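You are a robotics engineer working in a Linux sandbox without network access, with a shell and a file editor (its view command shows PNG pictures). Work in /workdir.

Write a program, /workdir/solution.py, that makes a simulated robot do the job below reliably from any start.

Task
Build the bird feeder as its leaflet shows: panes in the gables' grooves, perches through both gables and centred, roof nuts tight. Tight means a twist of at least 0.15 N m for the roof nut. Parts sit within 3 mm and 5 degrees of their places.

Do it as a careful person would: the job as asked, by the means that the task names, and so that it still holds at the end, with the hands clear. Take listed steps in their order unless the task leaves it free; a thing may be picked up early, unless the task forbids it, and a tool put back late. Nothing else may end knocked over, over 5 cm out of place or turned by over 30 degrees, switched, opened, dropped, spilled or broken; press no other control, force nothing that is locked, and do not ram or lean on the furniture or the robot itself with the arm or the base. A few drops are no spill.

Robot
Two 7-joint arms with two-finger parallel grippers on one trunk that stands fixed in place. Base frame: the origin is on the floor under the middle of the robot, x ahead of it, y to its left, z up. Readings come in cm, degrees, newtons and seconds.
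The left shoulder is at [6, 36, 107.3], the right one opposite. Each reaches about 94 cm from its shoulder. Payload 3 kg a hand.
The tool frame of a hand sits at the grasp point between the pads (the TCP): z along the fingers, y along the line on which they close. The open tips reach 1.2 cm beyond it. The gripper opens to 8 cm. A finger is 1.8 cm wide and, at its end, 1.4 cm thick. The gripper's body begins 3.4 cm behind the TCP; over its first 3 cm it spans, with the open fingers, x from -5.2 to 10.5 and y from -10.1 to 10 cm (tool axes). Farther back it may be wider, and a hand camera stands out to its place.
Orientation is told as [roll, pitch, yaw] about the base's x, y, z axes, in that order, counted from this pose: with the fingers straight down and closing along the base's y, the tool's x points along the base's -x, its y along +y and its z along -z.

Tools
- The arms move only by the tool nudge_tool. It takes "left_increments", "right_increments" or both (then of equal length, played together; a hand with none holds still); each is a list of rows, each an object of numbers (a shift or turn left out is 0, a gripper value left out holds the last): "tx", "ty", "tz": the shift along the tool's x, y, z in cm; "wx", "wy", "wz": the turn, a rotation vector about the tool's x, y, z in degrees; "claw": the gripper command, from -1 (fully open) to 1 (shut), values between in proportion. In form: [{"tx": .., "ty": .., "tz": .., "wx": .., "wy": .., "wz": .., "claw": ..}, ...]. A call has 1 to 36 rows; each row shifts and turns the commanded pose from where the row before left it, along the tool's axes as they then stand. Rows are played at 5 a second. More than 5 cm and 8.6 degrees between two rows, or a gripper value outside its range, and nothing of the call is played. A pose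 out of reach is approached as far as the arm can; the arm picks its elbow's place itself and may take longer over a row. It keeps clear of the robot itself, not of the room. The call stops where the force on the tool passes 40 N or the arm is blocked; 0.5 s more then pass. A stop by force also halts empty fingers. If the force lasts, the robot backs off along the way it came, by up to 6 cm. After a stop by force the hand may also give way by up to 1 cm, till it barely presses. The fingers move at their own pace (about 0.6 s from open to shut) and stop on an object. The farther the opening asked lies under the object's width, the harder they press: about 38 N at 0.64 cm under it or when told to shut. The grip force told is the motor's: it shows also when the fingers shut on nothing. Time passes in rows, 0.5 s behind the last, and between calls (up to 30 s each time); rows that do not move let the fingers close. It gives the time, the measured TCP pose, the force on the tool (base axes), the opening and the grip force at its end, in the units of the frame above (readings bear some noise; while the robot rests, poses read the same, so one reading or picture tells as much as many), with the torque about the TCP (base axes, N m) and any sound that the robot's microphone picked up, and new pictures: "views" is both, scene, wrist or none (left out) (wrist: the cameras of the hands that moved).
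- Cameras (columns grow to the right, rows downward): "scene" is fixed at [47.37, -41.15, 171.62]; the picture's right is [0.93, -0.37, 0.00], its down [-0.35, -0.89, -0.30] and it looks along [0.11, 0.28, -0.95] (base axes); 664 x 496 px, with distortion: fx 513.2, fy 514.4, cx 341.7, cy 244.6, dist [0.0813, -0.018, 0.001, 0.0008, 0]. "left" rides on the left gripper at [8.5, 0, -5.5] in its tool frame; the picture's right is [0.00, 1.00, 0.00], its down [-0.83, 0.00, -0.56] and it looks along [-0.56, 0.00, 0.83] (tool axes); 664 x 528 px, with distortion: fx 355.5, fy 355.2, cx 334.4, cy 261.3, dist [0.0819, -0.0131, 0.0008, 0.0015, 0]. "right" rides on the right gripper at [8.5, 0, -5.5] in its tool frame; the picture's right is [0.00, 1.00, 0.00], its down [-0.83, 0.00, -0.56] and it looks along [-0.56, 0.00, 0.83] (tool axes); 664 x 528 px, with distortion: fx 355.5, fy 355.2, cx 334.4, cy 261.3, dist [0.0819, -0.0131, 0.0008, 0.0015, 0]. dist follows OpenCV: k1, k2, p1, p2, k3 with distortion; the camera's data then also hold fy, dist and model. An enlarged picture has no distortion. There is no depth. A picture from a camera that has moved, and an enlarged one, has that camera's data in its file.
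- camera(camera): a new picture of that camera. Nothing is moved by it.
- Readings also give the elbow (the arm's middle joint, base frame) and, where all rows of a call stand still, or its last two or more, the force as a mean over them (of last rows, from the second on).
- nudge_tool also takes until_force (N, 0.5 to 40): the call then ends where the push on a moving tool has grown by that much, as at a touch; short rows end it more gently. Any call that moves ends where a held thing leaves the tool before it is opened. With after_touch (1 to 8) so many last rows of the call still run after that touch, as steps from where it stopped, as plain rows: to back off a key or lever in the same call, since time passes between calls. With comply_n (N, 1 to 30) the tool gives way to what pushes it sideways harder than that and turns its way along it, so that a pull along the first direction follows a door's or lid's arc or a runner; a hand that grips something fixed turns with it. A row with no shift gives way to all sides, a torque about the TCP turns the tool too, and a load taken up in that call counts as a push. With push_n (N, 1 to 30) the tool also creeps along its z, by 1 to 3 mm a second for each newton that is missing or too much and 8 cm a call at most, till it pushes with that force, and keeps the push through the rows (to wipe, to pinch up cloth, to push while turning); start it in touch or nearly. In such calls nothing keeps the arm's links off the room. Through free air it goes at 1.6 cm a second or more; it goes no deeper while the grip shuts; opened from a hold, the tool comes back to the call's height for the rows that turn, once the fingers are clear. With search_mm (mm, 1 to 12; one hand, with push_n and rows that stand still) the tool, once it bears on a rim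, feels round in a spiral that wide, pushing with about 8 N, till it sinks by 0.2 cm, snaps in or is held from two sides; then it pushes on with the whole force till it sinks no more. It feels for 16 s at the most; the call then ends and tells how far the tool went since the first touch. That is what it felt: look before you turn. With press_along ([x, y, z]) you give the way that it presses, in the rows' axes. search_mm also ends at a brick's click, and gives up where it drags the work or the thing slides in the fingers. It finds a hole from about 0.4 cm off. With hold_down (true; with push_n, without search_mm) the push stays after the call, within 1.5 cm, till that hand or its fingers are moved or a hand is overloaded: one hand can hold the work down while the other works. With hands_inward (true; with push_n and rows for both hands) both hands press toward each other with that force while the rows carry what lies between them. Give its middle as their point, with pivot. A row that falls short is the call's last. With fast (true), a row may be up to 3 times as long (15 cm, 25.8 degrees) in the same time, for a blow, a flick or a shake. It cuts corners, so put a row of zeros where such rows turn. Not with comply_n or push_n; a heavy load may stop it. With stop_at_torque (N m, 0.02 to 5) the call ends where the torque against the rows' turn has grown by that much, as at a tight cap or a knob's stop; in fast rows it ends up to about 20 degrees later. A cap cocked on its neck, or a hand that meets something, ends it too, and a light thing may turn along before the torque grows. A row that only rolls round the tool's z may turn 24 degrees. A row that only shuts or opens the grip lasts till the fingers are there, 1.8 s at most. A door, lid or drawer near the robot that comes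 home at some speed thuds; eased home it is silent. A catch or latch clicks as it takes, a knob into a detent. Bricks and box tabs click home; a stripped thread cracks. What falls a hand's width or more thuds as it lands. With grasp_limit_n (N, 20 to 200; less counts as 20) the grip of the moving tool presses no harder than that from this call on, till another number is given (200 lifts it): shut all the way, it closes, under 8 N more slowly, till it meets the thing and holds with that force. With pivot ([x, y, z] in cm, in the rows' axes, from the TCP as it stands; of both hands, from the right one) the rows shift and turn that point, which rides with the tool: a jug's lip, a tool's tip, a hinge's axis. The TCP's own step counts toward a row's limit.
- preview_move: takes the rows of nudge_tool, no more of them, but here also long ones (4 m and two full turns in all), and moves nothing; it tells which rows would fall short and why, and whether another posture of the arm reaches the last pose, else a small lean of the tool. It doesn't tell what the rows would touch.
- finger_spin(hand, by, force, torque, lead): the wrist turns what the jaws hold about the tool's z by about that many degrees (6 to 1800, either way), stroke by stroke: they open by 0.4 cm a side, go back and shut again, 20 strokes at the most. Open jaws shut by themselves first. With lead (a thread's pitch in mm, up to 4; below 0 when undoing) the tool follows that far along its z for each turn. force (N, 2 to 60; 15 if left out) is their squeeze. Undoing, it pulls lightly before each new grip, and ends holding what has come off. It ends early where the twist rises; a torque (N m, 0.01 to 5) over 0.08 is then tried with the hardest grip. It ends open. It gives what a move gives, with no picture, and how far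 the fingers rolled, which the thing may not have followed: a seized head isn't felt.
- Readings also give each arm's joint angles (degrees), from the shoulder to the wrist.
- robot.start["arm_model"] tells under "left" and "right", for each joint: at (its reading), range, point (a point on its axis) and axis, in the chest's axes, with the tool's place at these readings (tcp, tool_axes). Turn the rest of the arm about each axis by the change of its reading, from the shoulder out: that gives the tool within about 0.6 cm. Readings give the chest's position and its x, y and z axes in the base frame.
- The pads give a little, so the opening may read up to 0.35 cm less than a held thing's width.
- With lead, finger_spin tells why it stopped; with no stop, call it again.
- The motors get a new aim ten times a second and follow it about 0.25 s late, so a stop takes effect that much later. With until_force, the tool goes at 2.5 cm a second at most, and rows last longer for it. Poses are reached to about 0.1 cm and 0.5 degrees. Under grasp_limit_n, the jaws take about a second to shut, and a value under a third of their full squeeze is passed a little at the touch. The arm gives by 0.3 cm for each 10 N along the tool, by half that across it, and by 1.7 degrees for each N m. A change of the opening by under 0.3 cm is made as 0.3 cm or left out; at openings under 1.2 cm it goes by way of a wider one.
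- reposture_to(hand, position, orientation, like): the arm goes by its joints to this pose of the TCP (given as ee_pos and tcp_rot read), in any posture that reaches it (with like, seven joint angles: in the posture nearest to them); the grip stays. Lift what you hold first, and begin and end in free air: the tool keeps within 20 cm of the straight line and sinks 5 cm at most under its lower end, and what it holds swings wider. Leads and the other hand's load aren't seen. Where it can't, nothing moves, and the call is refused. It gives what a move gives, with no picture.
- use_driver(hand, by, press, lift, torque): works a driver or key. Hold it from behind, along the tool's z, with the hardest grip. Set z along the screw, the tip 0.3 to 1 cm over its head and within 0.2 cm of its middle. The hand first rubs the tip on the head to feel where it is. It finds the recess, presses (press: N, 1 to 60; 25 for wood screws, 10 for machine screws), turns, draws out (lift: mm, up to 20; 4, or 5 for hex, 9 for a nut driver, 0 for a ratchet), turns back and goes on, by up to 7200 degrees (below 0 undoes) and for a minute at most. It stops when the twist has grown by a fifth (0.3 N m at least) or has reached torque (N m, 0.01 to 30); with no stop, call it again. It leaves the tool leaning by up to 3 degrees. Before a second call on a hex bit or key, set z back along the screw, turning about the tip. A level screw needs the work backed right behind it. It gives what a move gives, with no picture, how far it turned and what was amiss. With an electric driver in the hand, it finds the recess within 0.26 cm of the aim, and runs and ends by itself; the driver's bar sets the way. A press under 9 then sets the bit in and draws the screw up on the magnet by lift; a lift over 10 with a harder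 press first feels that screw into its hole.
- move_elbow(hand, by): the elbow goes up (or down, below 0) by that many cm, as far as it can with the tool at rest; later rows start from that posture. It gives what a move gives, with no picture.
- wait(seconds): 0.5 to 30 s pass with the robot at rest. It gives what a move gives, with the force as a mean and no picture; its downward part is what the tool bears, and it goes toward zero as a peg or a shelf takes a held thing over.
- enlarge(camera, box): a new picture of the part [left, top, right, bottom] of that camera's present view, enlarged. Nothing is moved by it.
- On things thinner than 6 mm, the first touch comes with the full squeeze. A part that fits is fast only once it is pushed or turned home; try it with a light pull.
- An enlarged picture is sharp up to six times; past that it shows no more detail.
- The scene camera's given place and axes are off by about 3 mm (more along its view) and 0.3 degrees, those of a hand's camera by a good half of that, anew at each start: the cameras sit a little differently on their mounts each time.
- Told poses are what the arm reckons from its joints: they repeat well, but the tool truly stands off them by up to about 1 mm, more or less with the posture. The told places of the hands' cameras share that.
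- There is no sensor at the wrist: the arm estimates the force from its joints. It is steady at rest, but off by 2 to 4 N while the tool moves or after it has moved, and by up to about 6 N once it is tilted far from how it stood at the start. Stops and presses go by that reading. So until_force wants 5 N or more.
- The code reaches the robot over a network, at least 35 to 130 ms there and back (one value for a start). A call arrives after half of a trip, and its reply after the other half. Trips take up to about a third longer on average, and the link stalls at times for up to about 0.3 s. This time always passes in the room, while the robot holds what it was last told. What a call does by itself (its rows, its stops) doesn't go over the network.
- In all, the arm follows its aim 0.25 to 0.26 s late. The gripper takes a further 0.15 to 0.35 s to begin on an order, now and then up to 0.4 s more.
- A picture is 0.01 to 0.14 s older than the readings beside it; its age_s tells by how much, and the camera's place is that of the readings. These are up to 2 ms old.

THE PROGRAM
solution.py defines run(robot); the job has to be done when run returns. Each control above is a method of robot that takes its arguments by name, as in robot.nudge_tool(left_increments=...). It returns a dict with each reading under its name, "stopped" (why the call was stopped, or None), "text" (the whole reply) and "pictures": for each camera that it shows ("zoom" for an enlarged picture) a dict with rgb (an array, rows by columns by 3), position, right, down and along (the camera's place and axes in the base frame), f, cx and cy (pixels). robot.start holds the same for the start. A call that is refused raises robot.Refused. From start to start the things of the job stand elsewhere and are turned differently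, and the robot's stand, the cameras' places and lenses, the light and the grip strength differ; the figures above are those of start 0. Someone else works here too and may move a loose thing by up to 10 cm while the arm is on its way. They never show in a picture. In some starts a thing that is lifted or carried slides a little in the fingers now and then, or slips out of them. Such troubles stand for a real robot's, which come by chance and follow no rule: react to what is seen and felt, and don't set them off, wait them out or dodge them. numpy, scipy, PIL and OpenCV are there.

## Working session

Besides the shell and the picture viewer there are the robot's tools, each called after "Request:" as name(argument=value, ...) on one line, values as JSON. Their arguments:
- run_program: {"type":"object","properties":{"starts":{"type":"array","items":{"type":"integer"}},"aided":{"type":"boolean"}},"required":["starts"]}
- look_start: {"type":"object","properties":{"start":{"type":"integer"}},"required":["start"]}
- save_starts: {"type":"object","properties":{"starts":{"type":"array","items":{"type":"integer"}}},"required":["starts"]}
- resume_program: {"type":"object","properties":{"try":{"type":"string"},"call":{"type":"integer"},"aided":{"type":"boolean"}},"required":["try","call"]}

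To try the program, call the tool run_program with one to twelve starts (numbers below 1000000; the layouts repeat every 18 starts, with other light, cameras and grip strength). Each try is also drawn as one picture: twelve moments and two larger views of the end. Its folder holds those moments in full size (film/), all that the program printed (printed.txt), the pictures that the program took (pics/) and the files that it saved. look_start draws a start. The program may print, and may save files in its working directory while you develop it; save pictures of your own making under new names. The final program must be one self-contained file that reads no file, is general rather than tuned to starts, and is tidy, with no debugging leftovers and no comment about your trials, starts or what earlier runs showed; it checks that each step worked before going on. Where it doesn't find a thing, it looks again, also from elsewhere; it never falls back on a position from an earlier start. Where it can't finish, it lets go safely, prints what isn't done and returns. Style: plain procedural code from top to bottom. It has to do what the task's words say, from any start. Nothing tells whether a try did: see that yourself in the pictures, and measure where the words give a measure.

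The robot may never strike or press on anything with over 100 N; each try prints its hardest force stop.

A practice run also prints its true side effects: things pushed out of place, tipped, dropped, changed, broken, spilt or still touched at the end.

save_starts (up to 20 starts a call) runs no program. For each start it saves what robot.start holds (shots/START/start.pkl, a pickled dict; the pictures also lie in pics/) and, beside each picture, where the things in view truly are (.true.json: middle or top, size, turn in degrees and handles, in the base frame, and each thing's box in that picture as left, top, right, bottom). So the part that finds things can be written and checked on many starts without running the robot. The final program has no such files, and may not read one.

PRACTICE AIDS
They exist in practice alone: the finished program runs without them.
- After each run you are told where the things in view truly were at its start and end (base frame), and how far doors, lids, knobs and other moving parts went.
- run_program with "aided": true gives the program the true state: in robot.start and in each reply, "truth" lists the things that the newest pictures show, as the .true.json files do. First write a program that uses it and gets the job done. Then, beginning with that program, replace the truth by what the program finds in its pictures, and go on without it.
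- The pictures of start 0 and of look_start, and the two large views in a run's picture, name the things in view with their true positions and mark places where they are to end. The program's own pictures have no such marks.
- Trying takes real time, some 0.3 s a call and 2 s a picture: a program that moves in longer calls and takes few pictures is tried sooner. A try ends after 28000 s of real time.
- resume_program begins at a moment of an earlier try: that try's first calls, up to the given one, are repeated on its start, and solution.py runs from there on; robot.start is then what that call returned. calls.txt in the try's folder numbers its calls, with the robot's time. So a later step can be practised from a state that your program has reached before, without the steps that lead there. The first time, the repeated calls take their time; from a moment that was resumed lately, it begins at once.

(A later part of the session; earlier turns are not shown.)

```bash
cd /workdir && sed -n 255,560p p/40_job.py
```

```text
                map_table(pictures)
            missing = [group for group in missing if not still_there(group, pictures)]
            missing = [group for group in missing if not find(group, pictures)]
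            missing = [group for group in missing if list(group) not in (['rack'], ['rest'])]
    for name in (next(iter(group)) for group in missing):
        if name in needed or name not in SMALL:
            raise Trouble(f'the {kind_of(name)} is not to be found')
        WORLD.pop(name, None)
    if not HELD:
        LOST.clear()
        BEFORE.clear()
        BEFORE.update({picture['place']: picture for picture in seen})
        map_clutter(seen)


def refine(hand, names):
    """Corrects the pose of a group of things from a new picture; tells whether it is still there."""
    picture = snapshot(hand, corners_of(names), STEADY)
    poses, found, _ = fit([picture], [(names, frame(WORLD[names[0]][:3, 3]), ON_TABLE)])
    if max(found.values()) > 0.5:
        WORLD.update(poses)
    return max(found.values()) > 0.5


def calibrate(hand):
    """Finds how the hand's camera sits on its mount by looking at the floor with the wrist turned four ways."""
    park(OTHER[hand])
    centre, pictures = WORLD['floor'][:3, 3], []
    bearing = posture(hand, raised(WORLD['floor'], 20) @ DOWN)[1]
    for twist, aside in ((85, 3), (-5, -3), (-95, 3), (-185, -3)):
        pose = frame(centre + (0, 0, 20.5), (0, 0, bearing + SIDE[hand] * twist)) @ frame((-2, aside, 0)) @ DOWN
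        travel(hand, within_reach(hand, pose), opening=8)
        pictures.append(dict(snapshot(hand, corners_of(['floor'])), station=hand))
    rough = frame(np.mean([inv(p['pose']) @ aligned(p, ['floor'], 0.4)['pose'] for p in pictures], axis=0)[:3, 3])
    poses, found, offsets = fit([dict(p, pose=p['pose'] @ rough) for p in pictures],
                                [(feeder(), WORLD['floor'], (0.5, 0.5, 0.04, 0.08, 0.08, 3))],
                                reaches=(0.5, 0.35, 0.25, 0.18, 0.12, 0.08, 0.08))
    if found['floor'] < 0.7:
        raise Trouble('the floor is not where it was put')
    WORLD.update(poses)
    MOUNT[hand] = rough @ offsets[hand]


# ---------------------------------------------------------------- planning

def turns_of(name):
    """The turns about the vertical that leave a thing as it is."""
    return yawed({'gable': [0], 'nut': range(0, 360, 20)}.get(kind_of(name), [0, 180]))


def can_be_had(name, options, most=np.inf):
    """Those ways to take a part that a hand reaches and has room for, cheapest first; only one of each family.

    A way has the tool's pose in the part's frame when it comes ('take') and once the jaws are shut ('grip').
    """
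    poses = WORLD[name] @ np.array([option['take'] for option in options] + [frame()])
    everything, others = obstacles(), obstacles([name])
    points = everything[norm(everything - WORLD[name][:3, 3]) < 30]
    failed = sum(3 * (np.linalg.norm((poses - pose)[:, :3, 1:] * (3, 3, 1), axis=(1, 2)) < 1.5)
                 for pose in MISSED.get(name, ()))
    costs = {hand: strain(hand, poses) + detour(hand, poses) + failed for hand in HANDS}
    cheapest = np.minimum(*costs.values())[:-1] + [option['cost'] for option in options]
    ways, families = [], set()
    for i in np.argsort(cheapest)[:np.isfinite(cheapest).sum()]:
        option, family = options[i], options[i].get('family', i)
        if family not in families and len(families) < most and over_table(poses[i], option['opening']):
            room = clearance(poses[i], option['opening'], points, 12 * option['up'])
            caught = np.abs(carry(inv(poses[i]), others) + (0, 0, 1.1)) < (0.9, option['opening'] / 2, 2.3)
            if room > 0.12 and not caught.all(axis=1).any():
                families.add(family)
                ways += [dict(option, hand=hand, cost=option['cost'] + cost[i] + 6 * max(0.7 - room, 0))
                         for hand, cost in costs.items()
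                         if cost[i] < np.inf and arm_room(hand, poses[i], everything) > 0]
    return sorted(ways, key=lambda way: way['cost'])


def upward(pose):
    """The steepest way in which the jaws can leave a pose without moving across their gap."""
    return unit((0, 0, 1) - pose[2, 1] * pose[:3, 1])


def usual_ways(name):
    """Ways to take a part with one of its own grips. At the edge of reach the jaws may come a little tilted."""
    tilts = (0,) if kind_of(name) in ('floor', 'nut') else (0, -2.5, 2.5, -5, 5) + (-7.5, 7.5) * (name not in STORED)
    options = []
    for (grip, cost, width), turn, tilt in itertools.product(part_of(name)['grips'], turns_of(name), tilts):
        pose = WORLD[name] @ turn @ grip
        if pose[2, 2] < -0.4:
            options.append({'take': turn @ frame(turn=(tilt, 0, 0)) @ grip, 'grip': grip, 'cost': cost + 2 * abs(tilt),
                            'width': width, 'opening': width + SLACK + 2 * abs(np.radians(tilt)) * grip[2, 3],
                            'up': upward(pose)})
    return can_be_had(name, options)


def around(axis, point, step):
    """Poses of the tool at a point that shut along an axis, from all sides and with the camera either way."""
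    jaws = frame(point, [(0, 0, 90), (0, 0, 0), (90, 0, 0)][axis])
    return [jaws @ frame(turn=(0, angle, 0)) @ turn for angle in range(0, 360, step) for turn in (frame(), HALF_TURN)]


def other_ways(name):
    """Ways to pinch a part however it lies. Jaws that come askew turn it, unless they hold it by its rim."""
    options, spins = [], turns_of(name)[:9] if kind_of(name) == 'nut' else [frame()]
    skews = [(0, 0)] + [(tilt, 0) for tilt in (-8, 8, -16, 16, -24, 24)] + [(0, yaw) for yaw in (-12, 12, -25, 25)]
    places = part_of(name)['pinches']
    for (axis, width, point), (s, spin), (tilt, yaw) in itertools.product(places, enumerate(spins), skews):
        skew, slant, by_rim = frame(turn=(tilt, 0, yaw)), np.radians(abs(tilt + yaw)), width > 2.5 and tilt != 0
        opening = 1.2 + (width if by_rim else width / np.cos(slant) + 1.8 * np.tan(slant))
        depths = [(frame((0, 0, reach - 1.2 + by_rim * width / 2 * np.sin(slant))), 2 * (1.2 - reach))
                  for reach in (1.2, 0.6, 0.36, 0.22, 0.1) if reach + by_rim * width * np.sin(slant) < 2]
        for side, jaws in enumerate(around(axis, point, 15)) if opening < 8.3 else ():
            pose = WORLD[name] @ spin @ jaws @ skew
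            if pose[2, 2] < -0.45 and abs(pose[2, 1]) < 0.65:
                cost = abs(point[0]) / 5 + (abs(tilt) + abs(yaw) / 2) / 4 + 8 * (1 + pose[2, 2])
                options += [{'take': spin @ jaws @ skew @ depth, 'grip': (jaws @ skew if by_rim else jaws) @ depth,
                             'cost': cost + shallow, 'width': width, 'opening': min(opening, 8), 'up': upward(pose),
                             'family': (axis, s, side), 'pinch': True} for depth, shallow in depths]
    return can_be_had(name, options, 24)


def plan(name, ways, goals, approach=(0, 0, 12), short=0):
    """The best of the ways to take a thing for bringing it to one of the goal poses, or None if there is none."""
    options, points, rooms, best = [], obstacles([name]), {}, {'cost': np.inf}
    for way in ways:
        ends = shifted(np.array(goals), short * unit(np.array(approach))) @ way['grip']
        costs = strain(way['hand'], ends) + strain(way['hand'], shifted(ends, approach) if approach[2] < 1 else ends)
        if 'up' in way:
            costs += np.abs(posture(way['hand'], ends)[2] - posture(way['hand'], WORLD[name] @ way['take'])[2]) / 300
        options += [dict(way, cost=way['cost'] + costs[j], goal=j, end=ends[j])
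                    for j in np.nonzero((costs < np.inf) & over_table(ends, way['width'] + SLACK))[0]]
    for option in sorted(options, key=lambda option: option['cost']):
        if option['cost'] < best['cost']:
            key = option['end'].tobytes()
            rooms[key] = rooms.get(key) or clearance(option['end'], min(option['width'] + SLACK, 8), points, approach)
            option['cost'] += 6 * max(0.7 - rooms[key], 0) if rooms[key] > 0.12 else np.inf
            best = min(best, option, key=lambda option: option['cost'])
    return best if best['cost'] < np.inf else None


def room_map(points):
    """For each cell of the table the distance to the nearest of the points, seen from above."""
    free = np.ones(GRID.shape[:2], np.uint8)
    cells = np.clip(np.rint((points[:, :2] - GRID[0, 0, :2]) / CELL).astype(int), 0, np.array(free.shape) - 1)
    free[tuple(cells.T)] = 0
    return cv2.distanceTransform(cv2.erode(free, np.ones((2, 2))), cv2.DIST_L2, 5) * CELL


def least(room, poses, points):
    """The least value of a map of the table under the points, for each of many poses."""
    return lookup(room, ((carry(poses, points)[..., :2] - GRID[0, 0, :2]) / CELL)[..., ::-1]).min(axis=-1)


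def patch(x0, x1, y0, y1):
    """Points all over a level oblong."""
    xs, ys = np.linspace(x0, x1, int(x1 - x0) + 2), np.linspace(y0, y1, int(y1 - y0) + 2)
    return np.array([(x, y, 0) for x in xs for y in ys])


def in_the_way(name, sites):
    """Whether a part lies where the floor would stand at each of the sites."""
    return least(room_map(cloud_of(name, WORLD[name])), sites, patch(-8.5, 8.5, -5.7, 5.7)) < 1.2


def choose_site():
    """Where to build: pointing at the robot, so that the perches go in from the front, and in both arms' reach."""
    cells = GRID[::2, ::2][STATE['rim'][::2, ::2] > 8]
    sites = np.concatenate([frame(cells, (0, 0, yaw)) for yaw in (0, -8, 8, -16, 16)])
    sites = sites[least(STATE['rim'], sites, patch(-8.5, 8.5, -5.7, 5.7)) > 1.2]
    points = obstacles(['floor', 'ramp'] + SMALL)
    fixed = room_map(points)
    room = np.minimum(least(fixed, sites, patch(-9.5, 9.5, -7.5, 7.5)), least(fixed, sites, patch(-28, -9, -8, 8)) + 2)
    tall = room_map(points[points[:, 2] > TABLE + 7.7])
    room = np.minimum(room, least(tall, sites, patch(-3.5, 3.5, -15, 15)) + 0.5)
    cost = np.where(room > 0.7, np.maximum(4 - room, 0) ** 2, np.inf) + np.abs(np.degrees(sites[:, 1, 0])) / 6
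    for hand in HANDS:
        for place in ((6.8, 3.9 * SIDE[hand], 10), (0, -4.6 * SIDE[hand], 5), (4.4, 0, 18)):
            cost += np.maximum(posture(hand, sites @ frame(place) @ DOWN)[0] - 67.5, 0) ** 2
    for name in loose() + ['ramp']:
        movable = usual_ways(name) or other_ways(name)
        cost[in_the_way(name, sites)] += (6 if name == 'ramp' else 1) if movable else np.inf
    if not np.isfinite(cost).any():
        raise Trouble('there is no room to build')
    return sites[np.argmin(cost)]


def fit_for_later(name, pose, site, margin=0.0):
    """Whether a small part that lies at this pose is out of the way and can be taken once the feeder stands."""
    local = cloud_of(name, inv(site) @ pose)
    if pose[2, 2] < 0.9 or np.any((np.abs(local[:, 1]) < 8.6 + margin) & (local[:, 0] < 10.6 + margin)
                                  & ((local[:, 0] > -10.6 - margin) | (local[:, 2] > 2.2))):
        return False
    later = {other: place for other, place in WORLD.items() if other in SMALL + ['rack', 'rest'] and other != name}
    later.update(finished_feeder(site))
    for x in (-ROD_X, ROD_X):       # tightening the first nut turns the feeder about that nut's rod
        later[f'roof {x}'] = later['roof 7'] @ frame((x, 0, 0), (0, 0, -12)) @ frame((-x, 0, 0))
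    points = obstacles(poses=later)
    grip, _, width = part_of(name)['grips'][0]
    return any(strain(hand, take) < 6 - 5 * margin and arm_room(hand, take, points) > 0.5 + margin
               and clearance(take, width + SLACK, points) > 0.6 + margin
               for take in pose @ turns_of(name) @ grip for hand in HANDS)


def free_spots(name, site):
    """Free places for a small part outside the floor's site, the roomiest near by first."""
    cells = GRID[::2, ::2][STATE['rim'][::2, ::2] > 1.5]
    yaws = (0,) if kind_of(name) == 'nut' else (0, 45, 90, 135)
    spots = np.concatenate([frame(cells, (0, 0, yaw)) for yaw in yaws])
    size = np.abs(shape_of(name)['corners']).max(axis=0)
    points = np.vstack([obstacles([name]), carry(site, patch(-9.5, 9.5, -7.5, 7.5))])
    room = np.minimum(least(room_map(points), spots, patch(-size[0], size[0], -size[1], size[1])),
                      least(STATE['rim'], spots, patch(-size[0], size[0], -size[1], size[1])))
    cost = np.maximum(3.5 - room, 0) ** 2 + norm(spots[:, :3, 3] - site[:3, 3]) / 12
    return spots[[i for i in np.argsort(cost) if room[i] > 1.0]]


# ---------------------------------------------------------------- taking and putting down

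def holding(hand):
    """Whether the jaws still stand as wide as the thing that they shut on."""
    return GAPS[hand][0] < reading(hand, 'finger_gap') < GAPS[hand][1]


def shut_on(hand, width, pinch=False):
    """Shuts the jaws; tells whether they hold something of about that width."""
    set_opening(hand, 0)
    GAPS[hand] = (max(width - 0.25 - 0.7 * pinch, 0.43 * width), min(width + 0.25 + 0.9 * pinch, 1.4 * width))
    return holding(hand)


def expect_held(hand):
    if not holding(hand):
        raise Trouble(f'the {kind_of(HELD[hand][0])} is not in the hand')


def take(name, choice):
    """Looks at the thing from close above, grips it and lifts it a little."""
    hand, up = choice['hand'], choice['up']
    park(OTHER[hand])
    travel(hand, within_reach(hand, shifted(WORLD[name] @ choice['take'], 7 * up)), opening=choice['opening'])
    if not refine(hand, feeder() if name == 'floor' else [name]):
        lose(name)
        raise Trouble(f'the {kind_of(name)} is not where it was')
    goal = WORLD[name] @ choice['take']
    MISSED.setdefault(name, []).append(goal)
    last_steps = [shifted(goal, height * up) for height in np.linspace(2.2, 0, 10)]
    if not (glide(hand, shifted(goal, 2.4 * up)) or play(hand, last_steps, until_force=9)):
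        settle(hand, goal, 0.4 * up, 0.08)
    elif apart(tool(hand), goal)[0] > 0.3:
        glide(hand, within_reach(hand, shifted(goal, 7 * up)))
        raise Trouble(f'the hand met something on its way to the {kind_of(name)}')
    shut_on(hand, choice['width'], 'pinch' in choice)
    HELD[hand], STATE['taken from'] = (name, inv(choice['grip'])), WORLD[name]
    STORED.pop(name, None)
    expect_held(hand)
    MISSED[name].pop()
    glide(hand, within_reach(hand, shifted(tool(hand), 3 * up)), 0.6)
    expect_held(hand)


def let_go(hand, slack=SLACK):
    set_opening(hand, min(reading(hand, 'finger_gap') + 0.1 + slack, 8))
    HELD.pop(hand, None)


def finish_errand():
    """Does with the held thing what it was taken for."""
    while HELD:
        action, hand, goal = STATE['errand']
        park(OTHER[hand])
        action(hand, goal)


def put_down(hand, pose):
    """Sets what the hand holds down on the table and withdraws."""
    name, grip = HELD[hand]
    goal = pose @ inv(grip)
    travel(hand, raised(goal, 2))
    play(hand, list(frame(np.outer(np.arange(1.8, -0.15, -0.15), (0, 0, 1))) @ goal), until_force=7)
    let_go(hand)
    WORLD[name] = pose
    glide(hand, within_reach(hand, raised(goal, 7)))
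    if pose[2, 2] < 0.99 or not refine(hand, [name]):
        lose(name)
        raise Trouble(f'the {kind_of(name)} does not stand where it was put')


def lay_down(hand, slots=()):
    """Puts what the hand holds into one of the slots, or else on a free stretch of the table."""
    name, grip = HELD[hand]
    cells, cloud = GRID[::4, ::4][STATE['rim'][::4, ::4] > 3], shape_of(name)['cloud'][::3]
    spots = np.concatenate([frame(cells, (0, 0, yaw)) @ DOWN @ grip for yaw in range(0, 360, 45)])
    spots[:, 2, 3] += 0.1 - lowest(name, spots)
    room = least(np.minimum(room_map(obstacles([name])), STATE['rim']), spots, cloud)
    spots = spots[np.argsort(strain(hand, spots @ inv(grip)) - 2 * np.minimum(room, 5))[:40]]
    way = {'hand': hand, 'grip': inv(grip), 'width': reading(hand, 'finger_gap'), 'cost': 0}
    for goals in (slots, spots):
        choice = len(goals) and plan(name, [way], goals)
        if choice:
            return put_down(hand, goals[choice['goal']])
    raise Trouble(f'there is no room to put the {kind_of(name)} down')


def move_aside(name, site, at_least):
    """Puts a small part out of the way, if possible upright and where it can stay; tells whether it did.

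    A nut that has tumbled is let go at a slant from which it falls upright, or first laid on its side.
```

```bash
cd /workdir && sed -n 560,830p p/40_job.py
```

```text
    A nut that has tumbled is let go at a slant from which it falls upright, or first laid on its side.
    """
    ways, pitches, pose = usual_ways(name) + other_ways(name), [0], WORLD[name]
    if kind_of(name) == 'nut' and pose[2, 2] < 0.9:
        pitches = [15, -15] if pose[2, 2] > -0.5 else [90, -90, 105, -105]
    standing = frame(turn=np.outer(pitches, (0, 1, 0)))
    lying = [frame(turn=(0, 0, -yaw_of(pose))) @ inv(middle_of(name, pose)) @ pose]
    spots = free_spots(name, site) if ways else []
    for level in range(UPRIGHT if name == 'ramp' else FOR_GOOD, at_least + 1):
        tried = []
        for spot in spots:
            if len(tried) < 150 and all(max(apart(spot, other)) > 1.9 for other in tried):
                tried.append(spot)
                goals = [spot @ turn @ attitude for turn in turns_of(name)
                         for attitude in (lying if level == AS_IT_LIES else standing)]
                goals = [raised(goal, -lowest(name, goal)) for goal in goals]
                choice = (level > FOR_GOOD or fit_for_later(name, spot, site, 0.4)) and plan(name, ways, goals)
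                if choice:
                    STATE['errand'] = put_down, choice['hand'], goals[choice['goal']]
                    take(name, choice)
                    finish_errand()
                    return True
    return False


@contextlib.contextmanager
def supposing(poses):
    """For planning: the things lie at these poses, and those without one are gone."""
    known = dict(WORLD)
    WORLD.clear()
    WORLD.update({name: pose for name, pose in {**known, **poses}.items() if pose is not None})
    yield
    WORLD.update(known)


def ways_out(name):
    """Shifts over the table that would let a part be pinched, then those that would at least give it more room."""
    pose, shape, points = WORLD[name], shape_of(name), obstacles([name])
    middle, cloud = middle_of(name, pose), cloud_of(name, pose)
    room, near = np.minimum(room_map(points), STATE['rim'] + 1), points[norm(points - middle[:3, 3]) < 26]

    def gain(shift):
        stretch = min(posture(hand, shifted(middle, shift) @ DOWN)[0] for hand in HANDS)
        spare = lookup(room, ((cloud[:, :2] + shift[:2] - GRID[0, 0, :2]) / CELL)[:, ::-1])
        return np.minimum(spare, 4).mean() - max(stretch - 66, 0) / 5 - norm(shift) / 50

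    def sunk(shift):
        local = carry(inv(shifted(pose, shift)), near)
        return np.sum((local @ shape['hull'][:, :3].T + shape['hull'][:, 3]).max(axis=1) < -0.15)

    shifts, now, stuck = [], gain(np.zeros(3)), sunk(np.zeros(3))
    for direction in yawed(range(0, 360, 10))[:, :3, 0]:
        for shift in np.outer(np.arange(1, 18, 0.5), direction):
            if sunk(shift) > stuck + 4 or least(STATE['rim'], shifted(middle, shift), np.zeros((1, 3))) < 3.5:
                break
            shifts.append(shift)
    tried, freeing = [], []
    for shift in sorted(shifts, key=gain, reverse=True):
        if len(tried) < 16 and all(norm(shift - other) > 2 for other in tried):
            tried.append(shift)
            with supposing({name: shifted(pose, shift)}):
                freeing += [shift] * any(way['cost'] < 9 for way in other_ways(name))
    return freeing + [shift for shift in tried if gain(shift) > now + 0.15]


def fingertip_poses(name, points, count=4000):
    """Hands and poses with which the shut fingertips bear on the top of a part, the best few."""
    cloud, starts = cloud_of(name, WORLD[name]), []
    spots = 0.8 * cloud[RANDOM.integers(len(cloud), size=count)] + 0.2 * cloud.mean(axis=0)
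    tops = np.array([cloud[np.argmax(cloud[:, 2] - 3 * norm(cloud[:, :2] - spot[:2]))] for spot in spots])
    leans, yaws = RANDOM.uniform(-32, 32, (count, 3)) * (1, 1, 0), RANDOM.uniform(-180, 180, (count, 1)) * (0, 0, 1)
    lean = norm(leans)
    poses = frame(tops, leans) @ frame(turn=yaws) @ DOWN @ frame(np.outer(1.2 + lean / 60, (0, 0, -1)))
    costs = np.array([strain(hand, poses) for hand in HANDS]) + norm(tops - cloud.mean(axis=0)) + lean / 10
    for side, i in zip(*np.unravel_index(np.argsort(costs, axis=None)[:2000], costs.shape)):
        if costs[side, i] < 18 and len(starts) < 30 and clearance(poses[i], 0, points) > 0.3:
            starts += [(HANDS[side], poses[i])] * int(arm_room(HANDS[side], poses[i], points) > 0)
    return starts


def stroke(name, hand, start, shift, **press):
    """Moves a part along with the shut fingertips; it has to be looked for afterwards."""
    park(OTHER[hand])
    travel(hand, within_reach(hand, raised(start, 3)), opening=0)
    play(hand, [raised(start, height) for height in np.arange(2.8, -1 if press else -0.1, -0.2)], until_force=6)
    glide(hand, shifted(tool(hand), shift), 0.4, **press)
    glide(hand, within_reach(hand, raised(tool(hand), 6)))
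    WORLD[name] = shifted(WORLD[name], shift)
    lose(name)


def shove(name):
    """Pushes a part that lies on the rack along its ribs, so that an end sticks out; tells whether it did."""
    rack, everything, others = WORLD['rack'], obstacles(), obstacles([name])
    cloud = cloud_of(name, inv(rack) @ WORLD[name])
    onward = np.sign(cloud[:, 1].mean())
    choices = (onward, -onward), (4.5, 3.5, 2.5), (0, -20, 20), (0, 180), (0, -0.3, 0.3, -0.6, 0.6), HANDS
    for side, length, lean, yaw, aside, hand in itertools.product(*choices):
        end_face = cloud[side * cloud[:, 1] < np.min(side * cloud[:, 1]) + 0.7]
        x, y = end_face[:, :2].mean(axis=0) + (aside, -2.3 * side)
        z = max(end_face[:, 2].min() + 0.3, 1.2)
        start = rack @ frame((x, y, z), (0, lean, 0)) @ frame((0, 0, 1.2), (0, 0, yaw)) @ DOWN
        shift = side * length * rack[:3, 1]
        if (max(strain(hand, start), strain(hand, shifted(start, shift))) < 8 and arm_room(hand, start, others) > 0
                and min(clearance(start, 0, everything), clearance(shifted(start, shift), 0, others, -shift)) > 0.2):
            stroke(name, hand, start, shift)
            return True
    return False


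def drag(name):
    """Draws a part that is hemmed in toward more room, with the fingertips pressed on it; tells whether it did."""
    x, y, _ = carry(inv(WORLD['rack']), middle_of(name, WORLD[name])[None, :3, 3])[0]
    if lowest(name, WORLD[name]) > 0.35 and abs(x) < 14 and abs(y) < 6:
        return shove(name)
    points = obstacles([name])
    points = points[norm(points - WORLD[name][:3, 3]) < 40]
    with supposing(dict.fromkeys(loose(name))):
        shifts, fixed = ways_out(name), obstacles([name])
    for shift, (hand, start) in itertools.product(shifts, fingertip_poses(name, points)):
        end, goal = shifted(start, shift), shifted(WORLD[name], shift)
        if strain(hand, end) < 8 and clearance(end, 0, fixed, -shift) > 0.3 and arm_room(hand, end, fixed) > 0:
            swept = np.vstack([cloud_of(name, shifted(goal, -part * shift)) for part in (0, 0.3, 0.6)])
            for small in loose(name):
                if least(room_map(swept), WORLD[small], shape_of(small)['cloud']) < 1:
                    move_aside(small, middle_of(name, goal), AS_IT_LIES)
            stroke(name, hand, start, shift, push_n=7, press_along=list(-start[2, :3]))
            return True
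    return False


def clear_away(name, site):
    """Gets a part off the site, or at least to where it can be taken."""
    if move_aside(name, site, AS_IT_LIES):
        return
    if drag(name):
        raise Trouble(f'the {kind_of(name)} had to be drawn out first')
    raise Trouble(f'the {kind_of(name)} cannot be cleared away')


def on_top(name):
    """Whether a part has come to lie on the floor of the feeder or on what stands there."""
    return lowest(name, WORLD[name]) > 1 and in_the_way(name, WORLD['floor'])


def set_up_floor():
    """Clears the building site and stands the floor on it."""
    site = choose_site()
    for name in loose() + ['ramp']:
        if in_the_way(name, site) or on_top(name):
            clear_away(name, site)
    goals = [site, site @ HALF_TURN]
    choice = plan('floor', usual_ways('floor'), goals)
    if not choice:
        raise Trouble('the floor is out of reach')
    if not any(np.all(np.less(apart(WORLD['floor'], goal), (1.5, 5))) for goal in goals):
        STATE['errand'] = put_down, choice['hand'], goals[choice['goal']]
        take('floor', choice)
        finish_errand()
    if WORLD['floor'][0, 0] < 0:
        WORLD['floor'] = WORLD['floor'] @ HALF_TURN


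# ---------------------------------------------------------------- assembling

def side_view(hand, names, steep=False):
    """A picture of the things by a hand that stands off to its own side of the feeder."""
    points = corners_of(names)
    bearing, elevation, distance = (120, 55, 48) if steep else (95, 30, 42)
    pose = viewpoint((points.min(axis=0) + points.max(axis=0)) / 2, SIDE[hand] * bearing, elevation, distance)
    if apart(tool(hand), pose)[0] > 4:
        travel(hand, pose, opening=8, exactly=False)
    return snapshot(hand, points)


def measure(hand):
    """Measures the held part and the feeder against each other."""
    name = HELD[hand][0]
    pictures = [snapshot(hand, corners_of([name] + feeder()), STEADY)]
    for steep in (True, False) if kind_of(name) in ('perch', 'roof') else (False,):
        pictures.append(aligned(side_view(OTHER[hand], [name] + feeder(), steep), feeder() + [name]))
    poses, found, _ = surest_fit(pictures, name, tool(hand), IN_HAND, (feeder(), WORLD['floor'], ON_TABLE))
    if min(found[name], found['floor']) < 0.45:
        raise Trouble(f'the {kind_of(name)} and the feeder are not where they should be')
    WORLD.update(poses)
    HELD[hand] = name, inv(tool(hand)) @ poses[name]


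def way_out(name):
    """The direction in which a part leaves its seat."""
    return -WORLD['floor'][:3, 0] if kind_of(name) == 'perch' else np.array([0, 0, 1.0])


def before_seat(hand, seat, distance):
    """The tool's pose that holds its part at this distance before the seat."""
    name, grip = HELD[hand]
    return shifted(WORLD['floor'] @ seat, distance * way_out(name)) @ inv(grip)


def line_up(hand, seat):
    """Brings the held part to just before its seat's entry, and corrects its place from pictures."""
    name = HELD[hand][0]
    hover = part_of(name)['entry'] + 0.7
    travel(hand, before_seat(hand, seat, hover + 0.5))
    for _ in range(3):
        measure(hand)
        distance, angle = apart(tool(hand), before_seat(hand, seat, hover + 0.5))
        if distance < 0.3 and angle < 1.5:
            break
        settle(hand, before_seat(hand, seat, hover + 0.5), 0.4 * way_out(name))
    settle(hand, before_seat(hand, seat, hover - 0.3), 0.4 * way_out(name))


def pushes_feeder(hand, poses):
    """Goes through the poses a few at a time while the other hand watches; stops if the feeder gives way."""
    places = []
    for first in range(0, len(poses) + 10, 10):
        picture = snapshot(OTHER[hand], corners_of(feeder()), STEADY)
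        places.append(fit([picture], [(feeder(), WORLD['floor'], (1, 0.4, 0.1, 0.1, 0.1, 2.5))])[0]['floor'])
        if apart(places[0], places[-1])[0] > 0.45:
            return True
        if play(hand, poses[first:first + 10], until_force=8):
            break
    return False


def slide_home(hand, seat):
    """Slides the part in until it bears; gives the distance that is left."""
    name = HELD[hand][0]
    entry, short = part_of(name)['entry'], part_of(name)['short']
    step = entry - THREAD_LENGTH if kind_of(name) in ('ramp', 'roof', 'bar') else np.inf
    left, end, poses = entry + 0.4, short or -0.25, []
    while left > end:
        circle = np.zeros(3)
        if abs(left - step) < 0.16:     # small circles ease the holes over the step below the rods' threads
            left, angle = left - 0.006, 0.7 * len(poses)
            circle = (0.09 + 0.03 * np.sin(angle / 2.5)) * np.array([np.cos(angle), np.sin(angle), 0])
        else:
            left -= 0.14 if left > entry - 1.4 or left < end + 0.9 else 0.45
        poses.append(shifted(before_seat(hand, seat, max(left, end)), circle))
    if kind_of(name) != 'perch':
        play(hand, poses, until_force=8)
    elif pushes_feeder(hand, poses):
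        return np.inf
    return (tool(hand)[:3, 3] - before_seat(hand, seat, short)[:3, 3]) @ way_out(name)


def off_seat(name):
    """How far a part lies off its seat, in the seat's axes, as both hands' cameras see it from the sides."""
    pictures = [side_view(hand, feeder()) for hand in sorted(HANDS, key=lambda h: reading(h, 'ee_pos')[2])]
    others = [other for other in feeder() if other != name]
    WORLD.update(fit(pictures, [(feeder(), WORLD['floor'], (0.5, 0.5, 0.06, 0.1, 0.1, 6))])[0])
    pictures = [aligned(picture, feeder()) for picture in pictures]
    spreads = IN_EARS if kind_of(name) == 'perch' else IN_SEAT
    poses, found, _ = surest_fit(pictures, name, WORLD[name], spreads, (others, WORLD['floor'], np.divide(ON_TABLE, 4)))
    if found['floor'] < 0.35:
        raise Trouble('the feeder is not where it was')
    offset = inv(poses['floor'] @ SEATED[name]) @ poses[name]
    if found[name] < (0.55 if kind_of(name) == 'perch' else 0.35) or abs(offset[0, 3]) > 0.8:
        SEATED.pop(name)
        lose(name)
        raise Trouble(f'the {kind_of(name)} is not seen in its seat')
    return offset


def centre_perch(name, pose):
    """Takes a perch that lies at this pose in one gable or both by its near end and slides it to the middle."""
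    home, out = WORLD['floor'] @ frame(SEATED[name][:3, 3]), way_out(name)
    grip = frame((-9.4, 0, 0), (0, -48, 0)) @ DOWN @ HALF_TURN
    offset = inv(home) @ pose
    askew = np.degrees(np.cross((1, 0, 0), offset[:3, 0] * np.sign(offset[0, 0])))
```

```bash
cd /workdir && cat p/30_motion.py
```

```text
# ---------------------------------------------------------------- moving

def reading(hand, what):
    return STATE['reading'][f'{hand}_{what}']


def tool(hand):
    """The pose of a hand's tool frame."""
    pose = frame(reading(hand, 'ee_pos'))
    pose[:3, :3] = Rotation.from_euler('xyz', reading(hand, 'tcp_rot'), degrees=True).as_matrix()
    return pose @ DOWN


def call(control, **arguments):
    """Works a control of the robot, and notes its readings and where the held things are then."""
    reply = getattr(STATE['robot'], control)(**arguments)
    STATE['reading'].update(reply)
    for hand, (name, grip) in HELD.items():
        WORLD[name] = tool(hand) @ grip
    return reply


def shoulder(hand):
    return np.array([6, 36 * SIDE[hand], 0]) + STATE['reading']['chest position']


def arm(hand, poses):
    """With the elbow up: the places of flange and wrist, the way from wrist to flange, and the forearm's way."""
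    fingers = poses[..., :3, 2]
    flange = poses[..., :3, 3] - 21.04 * fingers - shoulder(hand)
    forearm = unit(flange)
    for _ in range(4):
        out = unit(forearm - fingers * np.sum(forearm * fingers, axis=-1, keepdims=True))
        wrist = flange - 8.8 * out
        stretch = norm(wrist)
        bend = np.arccos(np.clip((stretch ** 2 + 39.28 ** 2 - 32.66 ** 2) / (2 * 39.28 * stretch), -1, 1))
        slope = np.arcsin(wrist[..., 2] / stretch) - bend - np.radians(12.1)
        forearm = unit(wrist * (1, 1, 0)) * np.cos(slope)[..., None] + np.multiply.outer(np.sin(slope), (0, 0, 1))
    return flange, wrist, out, forearm


def posture(hand, poses):
    """The wrist's distance from the shoulder, its bearing, and the last joint's angle."""
    _, wrist, out, _ = arm(hand, poses)
    twist = np.degrees(np.arctan2(-np.sum(out * poses[..., :3, 1], axis=-1), -np.sum(out * poses[..., :3, 0], axis=-1)))
    return norm(wrist), np.degrees(np.arctan2(wrist[..., 1], wrist[..., 0])), wrap(SIDE[hand] * twist + 45) - 45


def arm_balls(hand, poses):
    """The middles of balls of ARM_RADIUS that hold the wrist and the forearm."""
    flange, wrist, out, forearm = arm(hand, poses)
    across = np.cross(out, poses[..., :3, 2])
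    balls = [flange, wrist + 7 * across, wrist - 7 * across] + [wrist - back * forearm for back in (0, 10, 20)]
    return shoulder(hand) + np.stack(balls, axis=-2)


def arm_room(hand, pose, points):
    """The least room between the arm and the points."""
    return norm(points[points[:, 2] > TABLE + 1, None] - arm_balls(hand, pose)).min(initial=99) - ARM_RADIUS


def strain(hand, poses):
    """Zero where the arm reaches a pose with ease, growing toward its limits, infinite beyond them."""
    stretch, _, twist = posture(hand, poses)
    twist = np.abs(twist + 45)
    cost = np.maximum(stretch - 68.5, 0) ** 2 + np.maximum(twist - 145, 0) / 4
    return np.where((stretch < 71.3) & (stretch > 24) & (twist < 161), cost, np.inf)


def detour(hand, poses):
    """A small cost for working far from the hand's own side."""
    return np.abs(poses[..., 1, 3] - 36 * SIDE[hand]) / 40


def nearest_hand(poses):
    return min(HANDS, key=lambda hand: min(np.max(strain(hand, poses)), 99) + detour(hand, poses[0]))


def within_reach(hand, pose):
    """The pose, drawn in toward the shoulder as far as the arm needs it."""
    excess = max(posture(hand, pose)[0] - 71.3, 0)
    return shifted(pose, 1.1 * excess * unit((shoulder(hand) - pose[:3, 3]) * (1, 1, 0)))


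def lean_and_yaw(pose):
    """A pose of the tool as a lean of the fingers (a rotation vector) and a turn about the vertical."""
    axis = np.cross((0, 0, -1), pose[:3, 2])
    lean = unit(axis) * np.degrees(np.arctan2(norm(axis), -pose[2, 2]))
    return lean, yaw_of(frame(turn=-lean) @ pose @ DOWN)


def way(hand, start, goal, step=4.5):
    """Poses on a straight line that set off and arrive gently; the wrist turns the way it has room for."""
    (lean, yaw), (goal_lean, goal_yaw) = lean_and_yaw(start), lean_and_yaw(goal)
    turn = wrap(goal_yaw - yaw)
    if abs(turn) > 15:
        _, bearing, twist = posture(hand, np.array([start, goal]))
        expected = SIDE[hand] * (twist[1] - reading(hand, 'joint angles')[6]) + bearing[1] - bearing[0]
        turn = expected + wrap(turn - expected)
    angle = np.hypot(turn, norm(goal_lean - lean))
    count = int(1.3 * max(apart(start, goal)[0] / step, angle / 8)) + 2
    speed = np.minimum(np.minimum(np.arange(count), np.arange(count)[::-1]) + 0.5, count / 4.5)
    part = (np.cumsum(speed) / speed.sum())[:, None]
    return list(frame(start[:3, 3] + part * (goal[:3, 3] - start[:3, 3]), lean + part * (goal_lean - lean))
                @ frame(turn=(yaw + part * turn) * (0, 0, 1)) @ DOWN)


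def play(hand, poses, opening=None, **options):
    """Takes the hand through the poses; tells whether it was stopped on the way."""
    rows = []
    for before, after in zip([tool(hand)] + poses, poses):
        step = inv(before) @ after
        values = map(float, np.concatenate([step[:3, 3], rotation_of(step)]))
        rows.append(dict(zip(('tx', 'ty', 'tz', 'wx', 'wy', 'wz'), values)))
    if opening is not None and hand not in HELD:
        rows[0]['claw'] = 1 - opening / 4
    for first in range(0, len(rows), 36):
        stopped = call('nudge_tool', **{f'{hand}_increments': rows[first:first + 36]}, **options)['stopped']
        if stopped and 'left the tool' in stopped:
            GAPS[hand] = (0, 0)
        if stopped:
            return True
    return False


def glide(hand, goal, step=2.0, **options):
    """Straight to the goal; tells whether the hand was stopped on the way."""
    return play(hand, way(hand, tool(hand), goal, step) + [goal], **options)


def set_opening(hand, opening):
    call('nudge_tool', **{f'{hand}_increments': [{'claw': 1 - opening / 4}]})


def settle(hand, goal, back=(0, 0, 0.4), tolerance=0.045):
    """Brings the hand exactly to a pose close by; a step back and in again overcomes the joints' friction."""
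    for _ in range(3):
        distance, angle = apart(tool(hand), goal)
        if distance < tolerance and angle < 0.25:
            return
        aside = shifted(goal, back) @ frame(turn=(0, 0, 1.5 * (angle >= 0.25)))
        play(hand, way(hand, tool(hand), aside, 1) + [goal] * 3)


def obstacles(leave_out=(), poses=None):
    """Points all over everything that stands on the table."""
    poses = WORLD if poses is None else poses
    clouds = [cloud_of(name, pose) for name, pose in poses.items() if name not in leave_out]
    return np.vstack([STATE['clutter']] + clouds)


def clearance(pose, opening, points, approach=(0, 0, 12)):
    """The least room between the hand and the points while it comes in to a pose from the given offset."""
    room, points, back = 3.0, carry(inv(pose), points), np.array(approach) @ pose[:3, :3]
    for part in (0, 0.1, 0.3, 0.5, 0.75, 1):
        local = points - part * back
        local = local[np.all((local > (-8, -13, -26)) & (local < (14, 13, 4)), axis=1)]
        for box in hand_boxes(opening):
            room = np.maximum(box[::2] - local, local - box[1::2]).max(axis=1).min(initial=room)
            if room < 0.1:
                return room
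    return room


def over_table(poses, opening):
    """For many poses, whether the hand stays over the table top; its fingertips may just touch it."""
    heights = carry(poses, np.vstack([block(*box) for box in hand_boxes(opening)]))[..., 2] - TABLE
    return (heights[..., :16].min(axis=-1) > -0.1) & (heights[..., 16:].min(axis=-1) > 0.25)


def height_needed(hand, poses):
    """The height of the TCP from which the hand and its load pass over everything along the poses."""
    name, grip = HELD.get(hand, (None, None))
    points = obstacles(feeder() if name == 'floor' else [name])
    heights = np.full(GRID.shape[:2], TABLE, np.float32)
    cells = np.clip(np.rint((points[:, :2] - GRID[0, 0, :2]) / CELL).astype(int), 0, np.array(heights.shape) - 1)
    np.maximum.at(heights, tuple(cells.T), points[:, 2])
    heights = cv2.dilate(heights, cv2.getStructuringElement(cv2.MORPH_ELLIPSE, (7, 7)))
    body = HAND_POINTS if name is None else np.vstack([HAND_POINTS, cloud_of(name, grip)])
    underside = ARM_RADIUS * unit(np.vstack([ring((0, 0, -1), 2, 1.2, 8)[:, :3], (0, 0, -1)]))
    limbs = (arm_balls(hand, np.array(poses))[:, :, None] + underside).reshape(len(poses), -1, 3)
    body = np.concatenate([carry(np.array(poses), body), limbs], axis=1)
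    below = lookup(heights, ((body[..., :2] - GRID[0, 0, :2]) / CELL)[..., ::-1])
    return np.max(below - body[..., 2] + np.array(poses)[:, 2:3, 3]) + 1.5


def travel(hand, goal, opening=None, exactly=True):
    """Up, over everything and down to the goal."""
    start, step = tool(hand), 3.0 if hand in HELD else 4.5
    height = height_needed(hand, [start] + way(hand, start, goal, 2))
    above = [within_reach(hand, raised(pose, max(height - pose[2, 3], 0))) for pose in (start, goal)]
    corners = [start, *above, goal]
    poses = []
    for a, b in zip(corners, corners[1:]):
        if max(apart(a, b)) > 0.01:
            poses += way(hand, a, b, step)
    poses = [within_reach(hand, pose) for pose in poses] + [goal] * 2
    if play(hand, poses, opening):
        raise Trouble(f'the {hand} hand was stopped on its way')
    distance, angle = apart(tool(hand), goal)
    if exactly and (distance > 0.6 or angle > 2.5):
        raise Trouble(f'the {hand} hand did not get to its goal')


def raise_elbow(hand):
    """Brings an elbow that has wandered back over its arm; the hand has to be high in free air."""
    if abs(reading(hand, 'joint angles')[2]) > 30:
        with contextlib.suppress(STATE['robot'].Refused):
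            call('reposture_to', hand=hand, position=reading(hand, 'ee_pos'), orientation=reading(hand, 'tcp_rot'),
                 like=[0, 10, 0, 100, 0, 65, 0])


def park(hand):
    """Takes a hand out of the other's way."""
    home = frame((44, 36 if hand == 'left' else -56, 106), (0, 0, -30 * SIDE[hand])) @ DOWN
    if apart(tool(hand), home)[0] > 3:
        travel(hand, home, opening=8, exactly=False)


# ---------------------------------------------------------------- looking

def camera_pose(hand):
    return tool(hand) @ frame(CAMERA_AT, (0, -CAMERA_TILT, 0)) @ frame(turn=(0, 0, 90))


def snapshot(hand, points=None, sway=(0.1, 0.12)):
    """A picture of the hand's camera without distortion, enlarged to what shows the points."""
    lens = STATE['robot'].start['pictures'][hand]
    size = np.array(lens['rgb'].shape[1::-1])
    corner, span = np.zeros(2), size
    if points is not None:
        spots = np.clip(pixels(lens, carry(inv(camera_pose(hand)), points)), 0, size)
        span = size * np.clip(np.max((np.ptp(spots, axis=0) * 1.08 + 24) / size), 1 / 4, 1)
        corner = np.clip((spots.min(axis=0) + spots.max(axis=0) - span) / 2, 0, size - span)
    picture = dict(call('enlarge', camera=hand, box=[int(v) for v in (*corner, *(corner + span))])['pictures']['zoom'])
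    pose, axes = camera_pose(hand), np.column_stack([picture['right'], picture['down'], picture['along']])
    pose[:3, :3] = Rotation.from_matrix(axes).as_matrix()
    pose = pose @ MOUNT.get(hand, np.eye(4))
    boxes = {h: [block(*box) for box in hand_boxes(reading(h, 'finger_gap'))[:5 if h == hand else None]] for h in HANDS}
    return dict(picture, pose=pose, hand=hand, station=(hand, STATE['reading']['t']),
                sway=sway if hand in MOUNT else (0.15, 0.2),
                smooth=cv2.GaussianBlur(picture['rgb'].astype(np.float32), (0, 0), 0.9),
                blinds=[(tool(h), [faces(box) for box in boxes[h]], 0.06) for h in HANDS],
                fingers=[carry(inv(pose) @ tool(hand), box) for box in boxes[hand][:4]])


def corners_of(names):
    return np.vstack([carry(WORLD[name], shape_of(name)['corners']) for name in names])


def viewpoint(target, bearing, elevation, distance):
    """The tool's pose from which its camera, at that bearing and elevation from the target, looks at it."""
    pose = frame(target, (0, 0, bearing + 180)) @ frame(turn=(0, elevation - 90, 0)) @ frame((0, 0, distance))
    return pose @ frame(turn=(0, CAMERA_TILT, 0)) @ DOWN @ frame(-CAMERA_AT)
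```

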